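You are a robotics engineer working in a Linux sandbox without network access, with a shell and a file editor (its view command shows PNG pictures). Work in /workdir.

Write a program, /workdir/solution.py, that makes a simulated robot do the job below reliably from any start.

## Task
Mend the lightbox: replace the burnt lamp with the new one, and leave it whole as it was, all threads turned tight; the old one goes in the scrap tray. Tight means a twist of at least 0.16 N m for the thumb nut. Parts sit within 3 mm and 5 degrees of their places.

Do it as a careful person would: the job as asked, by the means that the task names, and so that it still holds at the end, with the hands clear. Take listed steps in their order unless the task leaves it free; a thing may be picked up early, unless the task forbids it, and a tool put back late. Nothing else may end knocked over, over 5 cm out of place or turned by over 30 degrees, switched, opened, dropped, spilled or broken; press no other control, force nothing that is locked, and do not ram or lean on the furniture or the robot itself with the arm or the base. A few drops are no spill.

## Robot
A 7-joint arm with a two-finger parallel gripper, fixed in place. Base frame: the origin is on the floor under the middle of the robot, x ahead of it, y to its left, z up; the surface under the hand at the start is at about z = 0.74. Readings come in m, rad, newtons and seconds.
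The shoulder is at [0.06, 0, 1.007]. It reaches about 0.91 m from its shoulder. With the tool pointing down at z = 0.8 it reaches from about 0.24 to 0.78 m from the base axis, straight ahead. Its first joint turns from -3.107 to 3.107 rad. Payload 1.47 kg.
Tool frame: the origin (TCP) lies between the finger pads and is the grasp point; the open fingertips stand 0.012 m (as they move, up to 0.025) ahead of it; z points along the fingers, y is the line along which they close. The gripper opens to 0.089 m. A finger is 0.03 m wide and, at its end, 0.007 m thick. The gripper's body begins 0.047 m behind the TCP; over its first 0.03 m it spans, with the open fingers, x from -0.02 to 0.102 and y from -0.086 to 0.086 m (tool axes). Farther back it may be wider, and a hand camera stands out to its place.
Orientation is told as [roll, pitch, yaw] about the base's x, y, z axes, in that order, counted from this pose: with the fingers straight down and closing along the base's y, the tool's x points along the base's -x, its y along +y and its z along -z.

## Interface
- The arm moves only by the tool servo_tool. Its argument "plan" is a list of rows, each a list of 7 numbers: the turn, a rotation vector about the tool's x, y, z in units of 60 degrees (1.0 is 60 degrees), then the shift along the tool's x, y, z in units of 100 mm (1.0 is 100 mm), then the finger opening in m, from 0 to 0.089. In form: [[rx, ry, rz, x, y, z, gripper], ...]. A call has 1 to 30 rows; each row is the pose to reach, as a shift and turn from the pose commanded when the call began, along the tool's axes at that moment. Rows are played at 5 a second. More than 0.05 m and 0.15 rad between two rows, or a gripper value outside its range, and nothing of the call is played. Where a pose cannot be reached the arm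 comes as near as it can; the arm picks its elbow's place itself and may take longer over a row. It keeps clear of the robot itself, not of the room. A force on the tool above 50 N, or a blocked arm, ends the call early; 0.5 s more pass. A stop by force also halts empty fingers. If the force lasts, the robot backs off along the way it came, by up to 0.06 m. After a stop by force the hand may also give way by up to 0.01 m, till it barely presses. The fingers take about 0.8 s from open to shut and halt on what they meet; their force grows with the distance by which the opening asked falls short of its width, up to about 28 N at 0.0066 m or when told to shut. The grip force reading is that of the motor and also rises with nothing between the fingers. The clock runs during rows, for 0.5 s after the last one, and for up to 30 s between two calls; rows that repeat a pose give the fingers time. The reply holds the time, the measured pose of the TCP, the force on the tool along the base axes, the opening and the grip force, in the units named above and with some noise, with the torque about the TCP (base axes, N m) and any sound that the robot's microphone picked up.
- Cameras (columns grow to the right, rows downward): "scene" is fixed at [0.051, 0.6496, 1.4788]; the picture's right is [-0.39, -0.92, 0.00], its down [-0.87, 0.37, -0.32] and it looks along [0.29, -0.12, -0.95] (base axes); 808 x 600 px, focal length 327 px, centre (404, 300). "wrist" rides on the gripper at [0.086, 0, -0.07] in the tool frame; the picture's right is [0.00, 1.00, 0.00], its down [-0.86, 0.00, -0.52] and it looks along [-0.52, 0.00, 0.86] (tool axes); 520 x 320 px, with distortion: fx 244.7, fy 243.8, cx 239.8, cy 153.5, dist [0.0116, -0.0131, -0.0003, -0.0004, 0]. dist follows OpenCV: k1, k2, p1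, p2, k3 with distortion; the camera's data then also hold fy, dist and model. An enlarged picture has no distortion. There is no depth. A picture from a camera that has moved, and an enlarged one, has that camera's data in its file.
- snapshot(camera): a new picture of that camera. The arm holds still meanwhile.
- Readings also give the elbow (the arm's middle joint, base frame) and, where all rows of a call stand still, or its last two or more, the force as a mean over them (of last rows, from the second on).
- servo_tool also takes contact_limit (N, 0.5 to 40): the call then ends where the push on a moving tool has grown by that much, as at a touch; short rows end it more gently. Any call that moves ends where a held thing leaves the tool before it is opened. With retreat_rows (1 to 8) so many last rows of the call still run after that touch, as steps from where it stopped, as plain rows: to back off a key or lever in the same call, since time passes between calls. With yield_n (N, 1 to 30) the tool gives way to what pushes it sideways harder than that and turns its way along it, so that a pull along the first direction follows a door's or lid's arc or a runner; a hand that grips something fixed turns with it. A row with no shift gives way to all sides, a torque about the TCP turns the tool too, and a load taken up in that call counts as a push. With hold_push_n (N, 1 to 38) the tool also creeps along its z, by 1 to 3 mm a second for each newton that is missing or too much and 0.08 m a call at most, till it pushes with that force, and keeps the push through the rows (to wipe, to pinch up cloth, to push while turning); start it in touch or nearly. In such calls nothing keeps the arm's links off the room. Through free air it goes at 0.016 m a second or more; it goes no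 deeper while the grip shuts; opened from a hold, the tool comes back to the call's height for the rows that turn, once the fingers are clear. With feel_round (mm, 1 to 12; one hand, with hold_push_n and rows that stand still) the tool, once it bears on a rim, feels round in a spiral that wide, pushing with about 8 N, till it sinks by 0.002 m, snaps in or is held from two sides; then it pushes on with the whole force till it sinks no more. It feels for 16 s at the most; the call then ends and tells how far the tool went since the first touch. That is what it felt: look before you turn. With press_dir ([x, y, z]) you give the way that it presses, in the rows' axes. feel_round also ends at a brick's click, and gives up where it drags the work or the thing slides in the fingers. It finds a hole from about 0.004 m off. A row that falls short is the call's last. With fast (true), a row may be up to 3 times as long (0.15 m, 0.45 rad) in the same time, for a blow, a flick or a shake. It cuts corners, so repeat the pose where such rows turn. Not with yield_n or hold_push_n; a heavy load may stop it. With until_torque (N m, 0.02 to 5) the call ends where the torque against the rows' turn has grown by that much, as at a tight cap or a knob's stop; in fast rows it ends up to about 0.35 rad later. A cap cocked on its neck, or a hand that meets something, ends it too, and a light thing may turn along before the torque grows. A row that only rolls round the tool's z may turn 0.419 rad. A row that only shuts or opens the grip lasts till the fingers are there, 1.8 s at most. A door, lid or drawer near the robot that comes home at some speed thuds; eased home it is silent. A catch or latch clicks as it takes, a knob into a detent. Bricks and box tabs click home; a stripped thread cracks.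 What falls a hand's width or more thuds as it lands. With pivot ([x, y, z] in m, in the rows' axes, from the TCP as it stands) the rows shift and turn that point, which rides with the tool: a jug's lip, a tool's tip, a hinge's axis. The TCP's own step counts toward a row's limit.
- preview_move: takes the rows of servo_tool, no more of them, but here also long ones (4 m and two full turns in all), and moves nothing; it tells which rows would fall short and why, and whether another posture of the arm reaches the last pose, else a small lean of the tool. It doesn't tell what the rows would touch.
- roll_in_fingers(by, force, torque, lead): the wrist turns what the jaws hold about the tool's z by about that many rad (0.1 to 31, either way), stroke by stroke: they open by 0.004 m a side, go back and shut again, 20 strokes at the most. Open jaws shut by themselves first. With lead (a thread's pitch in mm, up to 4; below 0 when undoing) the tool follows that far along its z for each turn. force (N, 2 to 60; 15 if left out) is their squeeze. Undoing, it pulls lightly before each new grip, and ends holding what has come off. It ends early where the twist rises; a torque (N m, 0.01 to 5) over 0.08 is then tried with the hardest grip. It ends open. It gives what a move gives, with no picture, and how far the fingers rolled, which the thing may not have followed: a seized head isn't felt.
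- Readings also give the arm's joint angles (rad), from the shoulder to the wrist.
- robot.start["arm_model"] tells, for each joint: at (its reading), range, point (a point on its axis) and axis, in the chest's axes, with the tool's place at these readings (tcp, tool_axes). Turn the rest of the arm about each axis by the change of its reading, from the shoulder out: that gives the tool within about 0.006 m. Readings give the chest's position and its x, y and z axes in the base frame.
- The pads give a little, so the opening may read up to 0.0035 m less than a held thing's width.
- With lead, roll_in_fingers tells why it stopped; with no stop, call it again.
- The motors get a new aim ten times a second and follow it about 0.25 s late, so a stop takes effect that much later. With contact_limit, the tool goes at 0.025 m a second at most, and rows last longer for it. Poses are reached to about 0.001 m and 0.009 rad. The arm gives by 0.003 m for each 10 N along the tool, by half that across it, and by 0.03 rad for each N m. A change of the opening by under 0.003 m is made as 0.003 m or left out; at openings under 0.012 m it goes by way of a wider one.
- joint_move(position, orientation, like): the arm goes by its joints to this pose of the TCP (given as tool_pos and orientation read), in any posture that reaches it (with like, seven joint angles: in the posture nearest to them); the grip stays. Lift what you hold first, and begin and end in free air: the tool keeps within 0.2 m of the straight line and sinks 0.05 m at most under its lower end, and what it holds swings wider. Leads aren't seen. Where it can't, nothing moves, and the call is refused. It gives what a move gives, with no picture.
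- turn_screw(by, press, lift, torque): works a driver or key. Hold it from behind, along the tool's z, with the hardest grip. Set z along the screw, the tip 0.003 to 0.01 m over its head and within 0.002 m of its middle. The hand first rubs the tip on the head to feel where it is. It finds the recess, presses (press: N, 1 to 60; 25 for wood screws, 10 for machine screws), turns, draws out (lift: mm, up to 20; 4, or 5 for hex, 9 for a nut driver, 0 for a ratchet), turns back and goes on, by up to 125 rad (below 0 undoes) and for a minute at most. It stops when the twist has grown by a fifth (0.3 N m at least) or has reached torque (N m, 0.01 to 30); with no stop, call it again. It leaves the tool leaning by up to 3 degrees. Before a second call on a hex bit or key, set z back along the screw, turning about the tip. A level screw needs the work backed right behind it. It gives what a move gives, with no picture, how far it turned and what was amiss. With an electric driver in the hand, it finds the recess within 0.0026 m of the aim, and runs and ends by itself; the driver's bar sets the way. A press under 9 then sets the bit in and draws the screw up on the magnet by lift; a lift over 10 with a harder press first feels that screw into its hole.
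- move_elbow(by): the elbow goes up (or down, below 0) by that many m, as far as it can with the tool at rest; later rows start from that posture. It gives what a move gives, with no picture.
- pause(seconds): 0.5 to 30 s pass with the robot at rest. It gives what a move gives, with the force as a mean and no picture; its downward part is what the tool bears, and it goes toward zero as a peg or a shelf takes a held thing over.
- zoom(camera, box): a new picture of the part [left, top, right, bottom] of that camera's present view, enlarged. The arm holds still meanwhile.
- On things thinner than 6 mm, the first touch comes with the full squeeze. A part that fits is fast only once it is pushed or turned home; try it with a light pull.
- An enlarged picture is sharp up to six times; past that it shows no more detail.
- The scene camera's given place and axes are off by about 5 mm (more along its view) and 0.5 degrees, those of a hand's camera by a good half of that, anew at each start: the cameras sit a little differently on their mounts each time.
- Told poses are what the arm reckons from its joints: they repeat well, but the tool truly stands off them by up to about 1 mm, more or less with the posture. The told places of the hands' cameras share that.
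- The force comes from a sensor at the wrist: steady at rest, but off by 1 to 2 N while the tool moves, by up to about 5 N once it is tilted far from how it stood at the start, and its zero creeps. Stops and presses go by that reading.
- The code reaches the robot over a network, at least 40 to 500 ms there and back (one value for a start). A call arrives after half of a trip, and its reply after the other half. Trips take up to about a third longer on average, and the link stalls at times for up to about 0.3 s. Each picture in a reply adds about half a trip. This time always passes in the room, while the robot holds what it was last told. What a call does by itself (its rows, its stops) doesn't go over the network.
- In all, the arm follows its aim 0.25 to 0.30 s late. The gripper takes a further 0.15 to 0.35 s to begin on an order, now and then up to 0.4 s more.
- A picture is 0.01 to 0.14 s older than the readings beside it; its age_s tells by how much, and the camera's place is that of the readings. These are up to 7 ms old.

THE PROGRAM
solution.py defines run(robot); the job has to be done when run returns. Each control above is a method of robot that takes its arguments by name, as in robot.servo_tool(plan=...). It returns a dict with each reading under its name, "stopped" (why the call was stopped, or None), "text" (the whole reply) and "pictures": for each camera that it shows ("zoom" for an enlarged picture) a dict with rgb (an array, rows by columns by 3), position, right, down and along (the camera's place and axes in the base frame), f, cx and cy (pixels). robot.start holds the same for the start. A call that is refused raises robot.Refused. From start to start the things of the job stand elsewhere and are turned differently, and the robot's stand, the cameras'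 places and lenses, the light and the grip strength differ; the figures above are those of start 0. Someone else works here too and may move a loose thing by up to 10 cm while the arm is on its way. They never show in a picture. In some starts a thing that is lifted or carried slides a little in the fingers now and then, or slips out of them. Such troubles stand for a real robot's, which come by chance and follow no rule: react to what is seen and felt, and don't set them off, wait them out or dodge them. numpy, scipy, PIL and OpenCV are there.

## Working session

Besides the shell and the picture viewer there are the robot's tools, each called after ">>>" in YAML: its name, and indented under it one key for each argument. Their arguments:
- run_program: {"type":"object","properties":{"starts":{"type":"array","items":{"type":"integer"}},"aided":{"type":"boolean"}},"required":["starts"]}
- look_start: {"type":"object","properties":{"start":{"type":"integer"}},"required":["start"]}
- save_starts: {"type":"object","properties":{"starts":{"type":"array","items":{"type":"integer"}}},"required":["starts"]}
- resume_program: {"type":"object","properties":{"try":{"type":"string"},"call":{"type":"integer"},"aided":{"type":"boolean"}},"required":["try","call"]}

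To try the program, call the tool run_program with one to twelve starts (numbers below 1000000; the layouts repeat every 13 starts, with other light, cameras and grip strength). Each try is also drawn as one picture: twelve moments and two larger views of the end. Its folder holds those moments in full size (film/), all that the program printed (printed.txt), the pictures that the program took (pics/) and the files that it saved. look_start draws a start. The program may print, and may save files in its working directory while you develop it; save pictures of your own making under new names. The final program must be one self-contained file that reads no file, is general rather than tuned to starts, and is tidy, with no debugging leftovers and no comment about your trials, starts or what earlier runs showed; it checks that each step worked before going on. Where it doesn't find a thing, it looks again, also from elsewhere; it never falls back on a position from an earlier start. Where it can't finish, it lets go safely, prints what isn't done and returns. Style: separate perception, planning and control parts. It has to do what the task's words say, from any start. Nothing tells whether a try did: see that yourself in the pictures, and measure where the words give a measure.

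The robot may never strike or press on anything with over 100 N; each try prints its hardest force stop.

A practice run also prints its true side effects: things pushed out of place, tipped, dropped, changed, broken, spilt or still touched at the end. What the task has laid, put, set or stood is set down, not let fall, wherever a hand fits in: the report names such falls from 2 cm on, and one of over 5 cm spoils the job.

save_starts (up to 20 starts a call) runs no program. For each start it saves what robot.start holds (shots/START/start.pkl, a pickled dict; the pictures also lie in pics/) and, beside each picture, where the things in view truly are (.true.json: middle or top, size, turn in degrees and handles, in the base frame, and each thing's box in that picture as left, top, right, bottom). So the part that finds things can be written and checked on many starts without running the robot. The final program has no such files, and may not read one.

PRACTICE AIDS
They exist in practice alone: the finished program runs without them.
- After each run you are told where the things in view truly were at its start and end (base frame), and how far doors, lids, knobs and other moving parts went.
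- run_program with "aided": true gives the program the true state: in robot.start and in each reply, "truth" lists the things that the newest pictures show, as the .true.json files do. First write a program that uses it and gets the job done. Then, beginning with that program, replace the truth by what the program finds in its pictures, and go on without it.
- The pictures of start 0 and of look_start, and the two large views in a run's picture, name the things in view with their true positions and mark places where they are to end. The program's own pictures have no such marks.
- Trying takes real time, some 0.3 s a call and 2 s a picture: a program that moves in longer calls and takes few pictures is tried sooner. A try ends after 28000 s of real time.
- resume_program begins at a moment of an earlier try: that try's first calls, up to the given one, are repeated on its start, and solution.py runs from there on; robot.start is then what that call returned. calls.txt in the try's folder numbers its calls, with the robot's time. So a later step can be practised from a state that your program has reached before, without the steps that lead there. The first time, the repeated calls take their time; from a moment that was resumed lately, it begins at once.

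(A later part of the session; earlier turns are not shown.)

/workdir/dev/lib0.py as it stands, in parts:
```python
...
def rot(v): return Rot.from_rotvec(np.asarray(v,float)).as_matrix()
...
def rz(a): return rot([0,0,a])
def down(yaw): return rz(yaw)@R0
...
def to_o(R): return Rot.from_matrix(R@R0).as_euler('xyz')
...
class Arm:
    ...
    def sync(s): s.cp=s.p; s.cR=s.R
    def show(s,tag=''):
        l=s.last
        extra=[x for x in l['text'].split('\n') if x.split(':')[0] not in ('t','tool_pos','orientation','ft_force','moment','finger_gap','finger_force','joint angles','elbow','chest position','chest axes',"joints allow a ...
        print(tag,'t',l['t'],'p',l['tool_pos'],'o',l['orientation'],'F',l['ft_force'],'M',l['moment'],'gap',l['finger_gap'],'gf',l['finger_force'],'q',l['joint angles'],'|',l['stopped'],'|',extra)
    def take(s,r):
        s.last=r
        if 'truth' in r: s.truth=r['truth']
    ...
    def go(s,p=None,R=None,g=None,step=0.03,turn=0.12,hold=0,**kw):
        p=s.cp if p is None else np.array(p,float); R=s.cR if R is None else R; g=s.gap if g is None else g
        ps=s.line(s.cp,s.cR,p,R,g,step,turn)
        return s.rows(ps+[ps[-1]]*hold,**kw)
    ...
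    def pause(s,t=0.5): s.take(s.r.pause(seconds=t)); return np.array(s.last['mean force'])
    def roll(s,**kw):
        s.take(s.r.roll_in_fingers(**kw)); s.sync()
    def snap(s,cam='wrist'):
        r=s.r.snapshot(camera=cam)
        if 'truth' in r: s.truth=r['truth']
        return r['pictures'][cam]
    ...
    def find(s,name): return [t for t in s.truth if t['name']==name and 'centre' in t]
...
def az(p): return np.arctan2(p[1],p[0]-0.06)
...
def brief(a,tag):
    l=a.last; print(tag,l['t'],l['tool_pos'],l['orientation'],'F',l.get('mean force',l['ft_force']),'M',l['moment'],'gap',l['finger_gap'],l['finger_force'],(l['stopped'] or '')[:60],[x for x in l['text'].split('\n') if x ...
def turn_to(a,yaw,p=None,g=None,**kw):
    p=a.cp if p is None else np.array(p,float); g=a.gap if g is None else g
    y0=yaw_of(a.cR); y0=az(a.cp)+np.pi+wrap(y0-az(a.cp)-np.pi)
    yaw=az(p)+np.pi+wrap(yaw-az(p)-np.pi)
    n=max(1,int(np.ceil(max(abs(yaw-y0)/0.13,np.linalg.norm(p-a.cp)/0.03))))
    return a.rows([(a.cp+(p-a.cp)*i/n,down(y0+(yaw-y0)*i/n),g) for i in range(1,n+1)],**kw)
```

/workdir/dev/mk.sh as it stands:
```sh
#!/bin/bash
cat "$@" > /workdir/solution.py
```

```bash
cd /workdir; cat runs/011*/printed.txt | cut -c1-170 | grep -v '  T' | head -40
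```

```text
new lamp 289.1 [0.6435, 0.2311, 0.7844] [0.0, 0.003, -1.408] F [0.2, 0.3, 0.4] M [-0.07, -0.03, 0.01] gap 0.0181 27.8 stopped in row 10: the force on the tool changed by 
picked 298.7 [0.5751, 0.1759, 0.8501] [-0.003, -0.002, -1.417] F [-0.28, -0.05, -0.65] M [0.01, 0.0, 0.0] gap 0.0519 27.4  []
sign face 307.8 [0.6438, 0.2342, 0.7847] [-0.002, 0.003, -1.414] F [-0.4, -0.2, 0.6] M [0.03, -0.01, 0.03] gap 0.0519 27.7 stopped in row 24: the force on the tool change
sign face 315.3 [0.6436, 0.2326, 0.7849] [-0.002, 0.003, -1.419] F [-0.4, 0.3, 0.6] M [-0.01, -0.01, -0.05] gap 0.0519 27.5 stopped in row 23: the force on the tool chang
sign face 322.8 [0.6428, 0.2342, 0.7847] [0.0, 0.002, -1.417] F [0.4, -0.8, 1.2] M [0.14, 0.08, -0.01] gap 0.0519 27.2 stopped in row 23: the force on the tool changed by
sign face 326.3 [0.6436, 0.2341, 0.8233] [-0.002, 0.0, -1.417] F [-0.3, -0.5, -1.0] M [0.05, 0.04, 0.04] gap 0.0519 27.8 stopped in row 3: the force on the tool changed b
sign face 333.8 [0.6427, 0.2333, 0.7848] [0.0, 0.003, -1.417] F [-0.7, 0.1, 2.6] M [-0.24, -0.04, -0.09] gap 0.0519 27.0 stopped in row 24: the force on the tool changed 
picked 345.7 [0.4601, 0.1218, 0.8501] [0.002, -0.005, -1.419] F [-0.21, -0.17, -0.3] M [0.03, 0.02, 0.0] gap 0.056 27.7  []
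face frame 354.3 [0.6433, 0.2337, 0.798] [0.002, -0.007, -1.419] F [0.1, 0.1, 1.0] M [0.03, 0.01, 0.01] gap 0.056 26.9 stopped in row 15: the force on the tool changed by
picked 364.4 [0.6012, 0.0302, 0.8504] [-0.005, 0.003, -1.358] F [-0.05, 0.02, 0.35] M [-0.01, 0.02, 0.0] gap 0.026 27.7  []
thumb nut 370.1 [0.6612, 0.1277, 0.8233] [-0.002, 0.002, -1.358] F [0.4, -0.1, 0.3] M [-0.01, 0.05, 0.02] gap 0.026 27.6 stopped in row 5: the force on the tool changed b
thumb nut 373.4 [0.6591, 0.1267, 0.8226] [-0.003, 0.003, -1.356] F [0.5, 0.4, 0.3] M [0.03, 0.01, 0.0] gap 0.026 27.9 stopped in row 3: the force on the tool changed by a
thumb nut 377.0 [0.6596, 0.1295, 0.8228] [-0.005, 0.003, -1.358] F [0.0, -0.4, 1.1] M [0.01, 0.03, 0.0] gap 0.026 28.2 stopped in row 5: the force on the tool changed by 
thumb nut 380.9 [0.6594, 0.1274, 0.8166] [-0.005, 0.003, -1.358] F [0.2, 0.0, 0.4] M [0.04, 0.04, 0.01] gap 0.0256 27.6 stopped in row 7: the force on the tool changed by
turn0 382.1 [0.6595, 0.1275, 0.8165] [-0.002, 0.0, -1.412] F [0.3, -0.3, 0.2] M [0.02, 0.11, 0.0] gap 0.0256 27.5 stopped in row 3: the torque grew by the amount asked; t
[0.659, 0.128, 0.797] -1.0 -81.0
held 383.8 [0.6595, 0.1275, 0.8165] [-0.004, 0.0, -1.41] F [1.2, -0.02, 0.41] M [0.0, 0.14, 0.03] gap 0.0256 27.9  []
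```

```bash
cd /workdir/dev; tail -5 ../runs/011*/calls.txt; cat > e2.py <<'E'
def run(robot):
    a=Arm(robot)
    y0=az(a.p)+np.pi+1.57
    p=a.p; a.sync()
    for i in range(14):
        for h in range(2):
            rows=[(p.copy(),down(y0-h*np.pi/2),0.0)]
            for j in range(1,7): rows.append((p-[0,0,0.00025*j/6],down(y0-h*np.pi/2-np.pi/2*j/6),0.0))
            rows+=[rows[-1]]*3
            ok=a.rows(rows,**({'until_torque':0.35})); brief(a,'turn%d'%i); print(a.find('thumb nut')[0]['centre'],a.find('thumb nut')[0]['yaw'],a.find('lightbox housing')[0]['centre'],a.find('lightbox housing')[0]['yaw'])
            p=p-[0,0,0.00025]
            if not ok: break
        if not ok: break
        rows=[(p,down(y0-np.pi),0.036)]
        for j in range(1,9): rows.append((p,down(y0-np.pi*(8-j)/8),0.036))
        a.rows(rows)
    a.pause(1); brief(a,'held'); print(a.last['text'])
E
./mk.sh lib0.py e2.py
```

```text
180 377.9 s servo_tool
181 379.0 s servo_tool
182 380.9 s servo_tool
183 382.1 s servo_tool
184 383.8 s pause
```

>>> resume_program:
  try: "011_start3"
  call: 182
  aided: true

```text
start 3: the program ran to its end; ended at 490 s after 38 calls; force stops 0; side effects: lb nut0 is still touched; picture: runs/012_start3/film.png
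truly, at the start (base frame, m): lightbox housing middle [0.643, 0.233, 0.768], turned -81.0 degrees; new lamp middle [0.722, 0.03, 0.75], turned -154.0 degrees; sign face middle [0.643, 0.233, 0.765], turned -81.0 degrees; face frame middle [0.643, 0.233, 0.779], turned -81.0 degrees; thumb nut middle [0.626, 0.337, 0.791], turned -81.0 degrees; thumb nut middle [0.66, 0.128, 0.791], turned -81.0 degrees; scrap tray top [0.384, 0.349, 0.744], turned -45.0 degrees; scrap tray middle [0.384, 0.349, 0.752], turned -45.0 degrees
truly, at the end (base frame, m): lightbox housing middle [0.643, 0.233, 0.768], turned -81.0 degrees; sign face middle [0.643, 0.233, 0.765], turned -81.0 degrees; face frame middle [0.644, 0.232, 0.779], turned -81.0 degrees; thumb nut middle [0.66, 0.128, 0.791], turned -84.0 degrees; thumb nut middle [0.549, -0.019, 0.747], turned -16.0 degrees; burnt lamp middle [0.383, 0.349, 0.754], turned -135.0 degrees; scrap tray top [0.384, 0.349, 0.744], turned -45.0 degrees; leaflet middle [0.815, 0.447, 0.873], turned -34.0 degrees; scrap tray middle [0.384, 0.349, 0.752], turned -45.0 degrees
, 0.1275, 0.8155] [0.0, 0.0, -2.935] F [0.46, -0.49, 0.26] M [0.07, 0.05, -0.03] gap 0.026 28.1  []
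[0.659, 0.128, 0.793] 77.0 [0.643, 0.233, 0.768] -81.0
turn7 447.3 [0.6598, 0.1271, 0.8154] [0.002, 0.002, 1.777] F [1.2, -0.72, 1.09] M [0.0, 0.1, -0.02] gap 0.026 27.9  []
[0.659, 0.128, 0.793] -13.0 [0.643, 0.233, 0.768] -81.0
turn8 453.3 [0.6598, 0.1274, 0.8151] [0.003, 0.002, -2.932] F [0.16, 0.25, -0.07] M [0.01, 0.07, -0.04] gap 0.0256 27.7  []
[0.66, 0.128, 0.793] -102.0 [0.643, 0.233, 0.768] -81.0
turn8 456.0 [0.66, 0.1275, 0.815] [0.0, -0.002, 1.779] F [0.73, -0.12, 0.67] M [0.06, 0.11, -0.03] gap 0.0256 27.6  []
[0.66, 0.128, 0.793] 168.0 [0.643, 0.233, 0.768] -81.0
turn9 461.9 [0.6602, 0.1274, 0.8147] [0.0, 0.0, -2.936] F [0.31, -0.09, 0.08] M [0.04, 0.03, 0.0] gap 0.0256 27.6  []
[0.66, 0.128, 0.792] 78.0 [0.643, 0.233, 0.768] -81.0
turn9 464.6 [0.66, 0.1271, 0.8145] [0.0, 0.002, 1.775] F [0.04, -0.41, 0.04] M [0.03, 0.03, -0.02] gap 0.0256 28.5  []
[0.66, 0.128, 0.792] -12.0 [0.643, 0.233, 0.768] -81.0
turn10 470.8 [0.6601, 0.1274, 0.8141] [0.002, 0.004, -2.934] F [0.36, 0.05, -0.05] M [-0.02, 0.02, -0.03] gap 0.0256 28.2  []
[0.659, 0.128, 0.792] -102.0 [0.643, 0.233, 0.768] -81.0
turn10 473.5 [0.6599, 0.1269, 0.8141] [0.002, 0.0, 1.78] F [0.21, -0.46, 0.1] M [-0.03, 0.05, -0.03] gap 0.0256 28.2  []
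[0.659, 0.128, 0.792] 168.0 [0.643, 0.233, 0.768] -81.0
turn11 479.9 [0.6601, 0.1275, 0.8133] [0.005, 0.0, -2.934] F [0.41, -0.36, 0.15] M [0.02, 0.05, -0.03] gap 0.0256 27.6  []
[0.66, 0.128, 0.791] 78.0 [0.643, 0.233, 0.768] -81.0
turn11 482.6 [0.6601, 0.1271, 0.8132] [0.002, -0.002, 1.777] F [0.77, -0.76, 0.16] M [0.02, 0.09, -0.03] gap 0.0256 27.5  []
[0.66, 0.128, 0.791] -12.0 [0.643, 0.233, 0.768] -81.0
turn12 488.2 [0.6602, 0.1275, 0.8131] [0.002, 0.0, -2.836] F [0.2, 0.1, 0.0] M [-0.02, 0.05, -0.06] gap 0.0252 27.7 stopped in row 8: the torque grew by the amount asked; the c []
[0.66, 0.128, 0.791] -84.0 [0.643, 0.233, 0.768] -81.0
held 489.8 [0.6602, 0.1275, 0.8131] [0.004, 0.0, -2.831] F [0.13, 0.0, 0.0] M [0.13, 0.05, -0.01] gap 0.0252 27.6  []
t: 489.8
tool_pos: [0.6602, 0.1275, 0.8131]
orientation: [0.004, 0.0, -2.831]
ft_force: [0.7, -0.2, 0.0]
mean force: [0.13, 0.0, 0.0]
moment: [0.13, 0.05, -0.01]
finger_gap: 0.0252
finger_force: 27.6
joint angles: [0.119, 0.654, 0.113, 1.576, -0.091, 0.916, -0.045]
elbow: [0.2781, 0.032, 1.2082]
chest position: [0.0, -0.0001, 1.0069]
chest axes: [[1.0, 0.0, 0.0], [0.0, 1.0, 0.0], [0.0, 0.0, 1.0]]
```

```bash
cd /workdir; cat runs/012*/printed.txt | cut -c1-150 | paste - - | head -28
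```

```text
turn0 383.5 [0.6603, 0.1274, 0.8181] [0.002, 0.002, -2.934] F [0.35, -0.39, -0.12] M [0.05, 0.01, -0.01] gap 0.026 28.0  []	[0.66, 0.128, 0.797] -103.0 [0.643, 0.233, 0.768] -81.0
turn0 386.2 [0.6602, 0.1271, 0.818] [0.002, 0.002, 1.777] F [-0.14, 0.11, 0.16] M [-0.03, 0.04, -0.04] gap 0.026 28.1  []	[0.66, 0.128, 0.797] 167.0 [0.643, 0.233, 0.768] -81.0
turn1 392.1 [0.6595, 0.1275, 0.8172] [0.003, 0.0, -2.934] F [0.27, 0.16, 0.31] M [-0.02, 0.03, -0.04] gap 0.026 27.8  []	[0.66, 0.128, 0.796] 77.0 [0.643, 0.233, 0.768] -81.0
turn1 394.7 [0.6598, 0.1278, 0.8171] [0.004, 0.0, 1.775] F [0.27, 0.27, 0.46] M [0.02, 0.05, -0.02] gap 0.026 27.9  []	[0.66, 0.128, 0.796] -13.0 [0.643, 0.233, 0.768] -81.0
turn2 400.7 [0.6596, 0.1272, 0.8181] [0.002, 0.0, -2.939] F [0.02, -0.04, 2.52] M [-0.01, 0.07, -0.01] gap 0.026 27.8  []	[0.659, 0.128, 0.796] -103.0 [0.643, 0.233, 0.768] -81.0
turn2 403.4 [0.6596, 0.1272, 0.8179] [0.002, 0.002, 1.772] F [-0.26, -0.12, 3.13] M [0.02, 0.1, 0.03] gap 0.026 28.3  []	[0.659, 0.128, 0.796] 167.0 [0.643, 0.233, 0.768] -81.0
turn3 409.4 [0.6601, 0.1273, 0.8165] [0.003, 0.0, -2.937] F [0.14, 0.38, 0.2] M [0.01, 0.06, -0.04] gap 0.026 27.9  []	[0.66, 0.128, 0.795] 77.0 [0.643, 0.233, 0.768] -81.0
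turn3 412.1 [0.6603, 0.1274, 0.8164] [0.005, 0.0, 1.777] F [0.36, -0.12, 0.28] M [0.0, 0.08, -0.03] gap 0.026 27.7  []	[0.66, 0.128, 0.795] -13.0 [0.643, 0.233, 0.768] -81.0
turn4 418.2 [0.66, 0.1272, 0.8164] [0.0, 0.003, -2.937] F [0.39, 0.0, 0.15] M [0.02, 0.05, -0.03] gap 0.026 28.4  []	[0.659, 0.128, 0.795] -103.0 [0.643, 0.233, 0.768] -81.0
turn4 420.9 [0.6598, 0.1269, 0.8163] [0.002, 0.003, 1.78] F [-0.21, -0.66, 0.18] M [0.02, 0.07, -0.04] gap 0.026 27.7  []	[0.659, 0.128, 0.795] 167.0 [0.643, 0.233, 0.768] -81.0
turn5 427.2 [0.6601, 0.1276, 0.8157] [0.005, -0.002, -2.937] F [0.22, -0.11, 0.22] M [-0.03, 0.02, -0.02] gap 0.026 28.4  []	[0.66, 0.128, 0.794] 77.0 [0.643, 0.233, 0.768] -81.0
turn5 429.9 [0.66, 0.1273, 0.8156] [0.003, -0.002, 1.78] F [0.18, -0.33, 0.32] M [0.01, 0.08, -0.03] gap 0.026 27.9  []	[0.66, 0.128, 0.794] -13.0 [0.643, 0.233, 0.768] -81.0
turn6 435.9 [0.6602, 0.1276, 0.8155] [0.004, 0.0, -2.936] F [0.29, -0.47, 0.31] M [0.02, -0.01, -0.01] gap 0.026 27.8  []	[0.66, 0.128, 0.794] -103.0 [0.643, 0.233, 0.768] -81.0
turn6 438.6 [0.6601, 0.1272, 0.8154] [0.005, 0.0, 1.778] F [-0.2, -0.12, 0.32] M [-0.01, 0.02, -0.03] gap 0.026 27.9  []	[0.66, 0.128, 0.794] 167.0 [0.643, 0.233, 0.768] -81.0
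turn7 444.6 [0.6602, 0.1275, 0.8155] [0.0, 0.0, -2.935] F [0.46, -0.49, 0.26] M [0.07, 0.05, -0.03] gap 0.026 28.1  []	[0.659, 0.128, 0.793] 77.0 [0.643, 0.233, 0.768] -81.0
turn7 447.3 [0.6598, 0.1271, 0.8154] [0.002, 0.002, 1.777] F [1.2, -0.72, 1.09] M [0.0, 0.1, -0.02] gap 0.026 27.9  []	[0.659, 0.128, 0.793] -13.0 [0.643, 0.233, 0.768] -81.0
turn8 453.3 [0.6598, 0.1274, 0.8151] [0.003, 0.002, -2.932] F [0.16, 0.25, -0.07] M [0.01, 0.07, -0.04] gap 0.0256 27.7  []	[0.66, 0.128, 0.793] -102.0 [0.643, 0.233, 0.768] -81.0
turn8 456.0 [0.66, 0.1275, 0.815] [0.0, -0.002, 1.779] F [0.73, -0.12, 0.67] M [0.06, 0.11, -0.03] gap 0.0256 27.6  []	[0.66, 0.128, 0.793] 168.0 [0.643, 0.233, 0.768] -81.0
turn9 461.9 [0.6602, 0.1274, 0.8147] [0.0, 0.0, -2.936] F [0.31, -0.09, 0.08] M [0.04, 0.03, 0.0] gap 0.0256 27.6  []	[0.66, 0.128, 0.792] 78.0 [0.643, 0.233, 0.768] -81.0
turn9 464.6 [0.66, 0.1271, 0.8145] [0.0, 0.002, 1.775] F [0.04, -0.41, 0.04] M [0.03, 0.03, -0.02] gap 0.0256 28.5  []	[0.66, 0.128, 0.792] -12.0 [0.643, 0.233, 0.768] -81.0
turn10 470.8 [0.6601, 0.1274, 0.8141] [0.002, 0.004, -2.934] F [0.36, 0.05, -0.05] M [-0.02, 0.02, -0.03] gap 0.0256 28.2  []	[0.659, 0.128, 0.792] -102.0 [0.643, 0.233, 0.768] -81.0
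turn10 473.5 [0.6599, 0.1269, 0.8141] [0.002, 0.0, 1.78] F [0.21, -0.46, 0.1] M [-0.03, 0.05, -0.03] gap 0.0256 28.2  []	[0.659, 0.128, 0.792] 168.0 [0.643, 0.233, 0.768] -81.0
turn11 479.9 [0.6601, 0.1275, 0.8133] [0.005, 0.0, -2.934] F [0.41, -0.36, 0.15] M [0.02, 0.05, -0.03] gap 0.0256 27.6  []	[0.66, 0.128, 0.791] 78.0 [0.643, 0.233, 0.768] -81.0
turn11 482.6 [0.6601, 0.1271, 0.8132] [0.002, -0.002, 1.777] F [0.77, -0.76, 0.16] M [0.02, 0.09, -0.03] gap 0.0256 27.5  []	[0.66, 0.128, 0.791] -12.0 [0.643, 0.233, 0.768] -81.0
turn12 488.2 [0.6602, 0.1275, 0.8131] [0.002, 0.0, -2.836] F [0.2, 0.1, 0.0] M [-0.02, 0.05, -0.06] gap 0.0252 27.7 stopped in row 8: the torque grew 	[0.66, 0.128, 0.791] -84.0 [0.643, 0.233, 0.768] -81.0
held 489.8 [0.6602, 0.1275, 0.8131] [0.004, 0.0, -2.831] F [0.13, 0.0, 0.0] M [0.13, 0.05, -0.01] gap 0.0252 27.6  []	t: 489.8
tool_pos: [0.6602, 0.1275, 0.8131]	orientation: [0.004, 0.0, -2.831]
ft_force: [0.7, -0.2, 0.0]	mean force: [0.13, 0.0, 0.0]
```

```bash
cd /workdir/dev; tail -3 ../runs/012*/calls.txt; cat > e2.py <<'E'
def run(robot):
    a=Arm(robot)
    for i in range(22):
        a.go(None,rz(-0.02)@a.cR,hold=3); l=a.last
        n=a.find('thumb nut')[0]; h=a.find('lightbox housing')[0]
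        print(l['orientation'][2],l['mean force'],l['moment'],n['yaw'],h['centre'],h['yaw'],l['text'].count('sound'))
E
./mk.sh lib0.py e2.py
```

```text
218 485.5 s servo_tool
219 488.2 s servo_tool
220 489.8 s pause
```

>>> resume_program:
  try: "012_start3"
  call: 220
  aided: true

```text
start 3: the program ran to its end; ended at 524 s after 22 calls; force stops 0; side effects: lb nut0 is still touched; picture: runs/013_start3/film.png
truly, at the start (base frame, m): lightbox housing middle [0.643, 0.233, 0.768], turned -81.0 degrees; new lamp middle [0.722, 0.03, 0.75], turned -154.0 degrees; sign face middle [0.643, 0.233, 0.765], turned -81.0 degrees; face frame middle [0.643, 0.233, 0.779], turned -81.0 degrees; thumb nut middle [0.626, 0.337, 0.791], turned -81.0 degrees; thumb nut middle [0.66, 0.128, 0.791], turned -81.0 degrees; scrap tray top [0.384, 0.349, 0.744], turned -45.0 degrees; scrap tray middle [0.384, 0.349, 0.752], turned -45.0 degrees
truly, at the end (base frame, m): lightbox housing middle [0.643, 0.233, 0.768], turned -81.0 degrees; sign face middle [0.643, 0.233, 0.765], turned -81.0 degrees; face frame middle [0.644, 0.232, 0.779], turned -81.0 degrees; thumb nut middle [0.66, 0.128, 0.791], turned -88.0 degrees; thumb nut middle [0.549, -0.019, 0.747], turned -16.0 degrees; burnt lamp middle [0.383, 0.349, 0.754], turned -135.0 degrees; scrap tray top [0.384, 0.349, 0.744], turned -45.0 degrees; leaflet middle [0.815, 0.447, 0.873], turned -34.0 degrees; scrap tray middle [0.384, 0.349, 0.752], turned -45.0 degrees
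-2.843 [0.28, -0.25, -0.09] [0.17, 0.05, 0.15] -84.0 [0.643, 0.233, 0.768] -81.0 0
-2.866 [0.3, -0.53, -0.1] [0.11, 0.05, 0.12] -85.0 [0.643, 0.233, 0.768] -81.0 0
-2.889 [0.33, -0.13, 0.01] [0.13, 0.06, 0.08] -85.0 [0.643, 0.233, 0.768] -81.0 0
-2.904 [0.28, -0.18, 0.02] [-0.14, 0.02, 0.17] -86.0 [0.643, 0.233, 0.768] -81.0 0
-2.93 [0.13, -0.2, -0.1] [0.11, 0.0, 0.05] -86.0 [0.643, 0.233, 0.768] -81.0 0
-2.944 [0.23, -0.21, -0.1] [0.0, 0.04, 0.24] -86.0 [0.643, 0.233, 0.768] -81.0 0
-2.967 [0.37, -0.22, -0.22] [0.12, 0.03, 0.15] -86.0 [0.643, 0.233, 0.768] -81.0 0
-2.985 [0.25, -0.3, 0.0] [0.05, 0.01, 0.05] -87.0 [0.643, 0.233, 0.768] -81.0 0
-3.007 [0.03, -0.3, 0.2] [0.24, 0.05, 0.09] -87.0 [0.643, 0.233, 0.768] -81.0 0
-3.027 [0.05, -0.05, 0.05] [-0.16, 0.01, 0.12] -87.0 [0.643, 0.233, 0.768] -81.0 0
-3.044 [0.03, -0.15, 0.05] [0.14, 0.03, 0.03] -87.0 [0.643, 0.233, 0.768] -81.0 0
-3.068 [0.4, -0.09, 0.03] [-0.19, 0.07, 0.14] -87.0 [0.643, 0.233, 0.768] -81.0 0
-3.087 [0.21, -0.46, 0.11] [0.2, 0.09, 0.1] -87.0 [0.643, 0.233, 0.768] -81.0 0
-3.108 [0.21, -0.66, 0.03] [0.21, 0.06, 0.07] -88.0 [0.643, 0.233, 0.768] -81.0 0
-3.131 [0.24, -0.5, 0.07] [0.21, 0.05, 0.04] -88.0 [0.643, 0.233, 0.768] -81.0 0
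3.136 [0.32, -0.16, 0.13] [0.08, 0.04, 0.0] -88.0 [0.643, 0.233, 0.768] -81.0 0
3.114 [0.16, -0.23, 0.05] [0.02, 0.04, 0.03] -88.0 [0.643, 0.233, 0.768] -81.0 0
3.093 [0.35, -0.07, 0.09] [-0.16, 0.04, 0.06] -88.0 [0.643, 0.233, 0.768] -81.0 0
3.075 [0.17, -0.15, 0.0] [-0.02, 0.03, -0.07] -88.0 [0.643, 0.233, 0.768] -81.0 0
3.047 [0.14, 0.05, -0.14] [0.12, 0.11, -0.13] -88.0 [0.643, 0.233, 0.768] -81.0 0
3.03 [0.1, -0.08, -0.1] [0.18, 0.05, -0.01] -88.0 [0.643, 0.233, 0.768] -81.0 0
3.011 [0.12, -0.2, -0.16] [0.06, 0.08, -0.11] -88.0 [0.643, 0.233, 0.768] -81.0 0
```

```bash
cd /workdir/dev; cat > e2.py <<'E'
def run(robot):
    a=Arm(robot)
    for tq in (0.2,0.2,0.25,0.3,0.4,0.5):
        a.roll(by=3.0,lead=1.0,torque=tq,force=40); a.show(str(tq))
        n=a.find('thumb nut')[0]; h=a.find('lightbox housing')[0]
        print(n['centre'],n['yaw'],h['centre'],h['yaw'])
E
./mk.sh lib0.py e2.py
```

```text
(no output)
```

>>> resume_program:
  try: "012_start3"
  call: 218
  aided: true

```text
start 3: the program ran to its end; ended at 610 s after 6 calls; force stops 0; side effects: none; picture: runs/014_start3/film.png
truly, at the start (base frame, m): lightbox housing middle [0.643, 0.233, 0.768], turned -81.0 degrees; new lamp middle [0.722, 0.03, 0.75], turned -154.0 degrees; sign face middle [0.643, 0.233, 0.765], turned -81.0 degrees; face frame middle [0.643, 0.233, 0.779], turned -81.0 degrees; thumb nut middle [0.626, 0.337, 0.791], turned -81.0 degrees; thumb nut middle [0.66, 0.128, 0.791], turned -81.0 degrees; scrap tray top [0.384, 0.349, 0.744], turned -45.0 degrees; scrap tray middle [0.384, 0.349, 0.752], turned -45.0 degrees
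truly, at the end (base frame, m): lightbox housing middle [0.643, 0.233, 0.768], turned -82.0 degrees; sign face middle [0.643, 0.233, 0.765], turned -82.0 degrees; face frame middle [0.644, 0.233, 0.779], turned -82.0 degrees; thumb nut middle [0.658, 0.128, 0.791], turned -90.0 degrees; thumb nut middle [0.549, -0.019, 0.747], turned -16.0 degrees; burnt lamp middle [0.383, 0.349, 0.754], turned -135.0 degrees; scrap tray top [0.384, 0.349, 0.744], turned -45.0 degrees; leaflet middle [0.815, 0.447, 0.873], turned -34.0 degrees; scrap tray middle [0.384, 0.349, 0.752], turned -45.0 degrees
0.2 t 501.4 p [0.6599, 0.1276, 0.8133] o [0.0, 0.002, -2.787] F [0.2, -0.1, 0.0] M [0.02, 0.03, 0.0] gap 0.0396 gf 0.0 q [0.112, 0.651, 0.122, 1.583, -0.094, 0.911, -0.087] | the twist at the wrist rose to the torque asked for | ['mean force: [0.2, -0.2, -0.12]', 'fingers rolled: 1.082', 'strokes: 3', 'stopped: the twist at the wrist rose to the torque asked for']
[0.659, 0.128, 0.791] -84.0 [0.643, 0.233, 0.768] -81.0
0.2 t 514.7 p [0.66, 0.1276, 0.8133] o [0.002, 0.002, -2.838] F [0.2, -0.1, 0.1] M [0.01, 0.05, 0.0] gap 0.0384 gf 0.0 q [0.12, 0.651, 0.112, 1.583, -0.087, 0.911, -0.04] | the twist at the wrist rose to the torque asked for | ['mean force: [0.2, -0.08, 0.22]', 'fingers rolled: 0.017', 'strokes: 2', 'stopped: the twist at the wrist rose to the torque asked for']
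[0.659, 0.128, 0.791] -85.0 [0.643, 0.233, 0.768] -81.0
0.25 t 529.0 p [0.6597, 0.1275, 0.8129] o [0.002, 0.002, -2.887] F [0.3, 0.1, -0.1] M [-0.02, 0.05, 0.0] gap 0.0384 gf 0.2 q [0.129, 0.651, 0.101, 1.585, -0.079, 0.909, 0.003] | the twist at the wrist rose to the torque asked for | ['mean force: [0.33, -0.08, -0.06]', 'fingers rolled: 0.524', 'strokes: 2', 'stopped: the twist at the wrist rose to the torque asked for']
[0.659, 0.128, 0.791] -85.0 [0.643, 0.233, 0.768] -81.0
0.3 t 547.6 p [0.6593, 0.1277, 0.8128] o [0.002, -0.005, 0.4] F [0.1, -0.4, 0.1] M [0.06, 0.01, 0.0] gap 0.0388 gf 0.1 q [0.574, 0.703, -0.464, 1.578, 0.368, 0.944, 2.73] | None | ['mean force: [0.3, -0.28, 0.28]', 'fingers rolled: 3.002', 'strokes: 3']
[0.659, 0.128, 0.791] -87.0 [0.643, 0.233, 0.768] -81.0
0.4 t 583.0 p [0.6594, 0.1281, 0.8129] o [-0.004, -0.005, 0.564] F [0.5, -0.5, 0.2] M [0.07, 0.07, -0.01] gap 0.0388 gf 0.0 q [0.557, 0.695, -0.438, 1.581, 0.342, 0.935, 2.583] | None | ['mean force: [0.43, -0.45, 0.18]', 'fingers rolled: 3.002', 'strokes: 4']
[0.658, 0.128, 0.791] -88.0 [0.643, 0.233, 0.768] -82.0
0.5 t 610.0 p [0.6595, 0.1286, 0.8134] o [-0.005, -0.003, 0.715] F [0.5, -0.7, 0.2] M [0.11, 0.08, 0.0] gap 0.0396 gf 0.1 q [0.539, 0.689, -0.412, 1.58, 0.319, 0.934, 2.447] | None | ['mean force: [0.43, -0.79, 0.06]', 'fingers rolled: 3.002', 'strokes: 3']
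[0.658, 0.128, 0.791] -90.0 [0.643, 0.233, 0.768] -82.0
```

```bash
cd /workdir/dev; cat > e3.py <<'E'
def pose(p,rho,tilt=(0,0,0)):
    return rot(tilt)@down(az(p)+np.pi+rho)
def run(robot):
    a=Arm(robot); data=[]
    def rec(tag):
        pic=a.snap(); data.append(dict(tag=tag,pic=pic,truth=a.truth,last={k:v for k,v in a.last.items() if k not in('pictures','truth')}))
    box=a.find('lightbox housing')[0]; c=np.array(box['centre']); A0=az(c)
    def sv(A,r,z,pitch):
        p=np.array([0.06+r*np.cos(A),r*np.sin(A),z]); return p,pose(p,0,pitch*np.array([np.sin(A),-np.cos(A),0]))
    side=1 if az(a.p)>A0 else -1
    first=True
    for A,r,z,pitch in [(A0+side*0.5,0.45,1.04,0.5),(A0,0.45,1.04,0.5),(A0-side*0.5,0.45,1.04,0.5),(A0-side*0.3,0.62,1.05,0.8),(A0+side*0.3,0.62,1.05,0.8)]:
        p,R=sv(A,r,z,pitch)
        if first:
            a.take(robot.joint_move(position=list(map(float,p)),orientation=list(map(float,to_o(R))),like=[float(A),0,0,1.8,0,1.8,0])); a.cp,a.cR=p,R; first=False
            print(a.last['joint angles'])
        else: a.go(p,R,hold=1)
        rec('survey')
    s=a.snap('scene'); data.append(dict(tag='scene',pic=s,truth=a.truth))
    r=min(np.hypot(c[0]-0.06,c[1]),0.66)
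    p=np.array([0.06+r*np.cos(A0),r*np.sin(A0),0.90])
    a.go(p-[0.04*np.cos(A0),0.04*np.sin(A0),-0.06],pose(p,0))
    for rho,z in [(-2.3,0.92),(-1.2,0.87),(0,0.90),(1.2,0.87),(2.3,0.92)]:
        turn_to(a,A0+np.pi+rho,[p[0],p[1],z]); a.go(hold=1); rec('near')
    print(a.last['joint angles'])
    seen={}
    for d in data:
        for t in d['truth']:
            if t['name'] in('leaflet',): seen[tuple(t['centre'])]=t['yaw']
    print(seen)
    pickle.dump(data,open('data.pkl','wb'))
E
./mk.sh lib0.py e3.py
```

```text
(no output)
```

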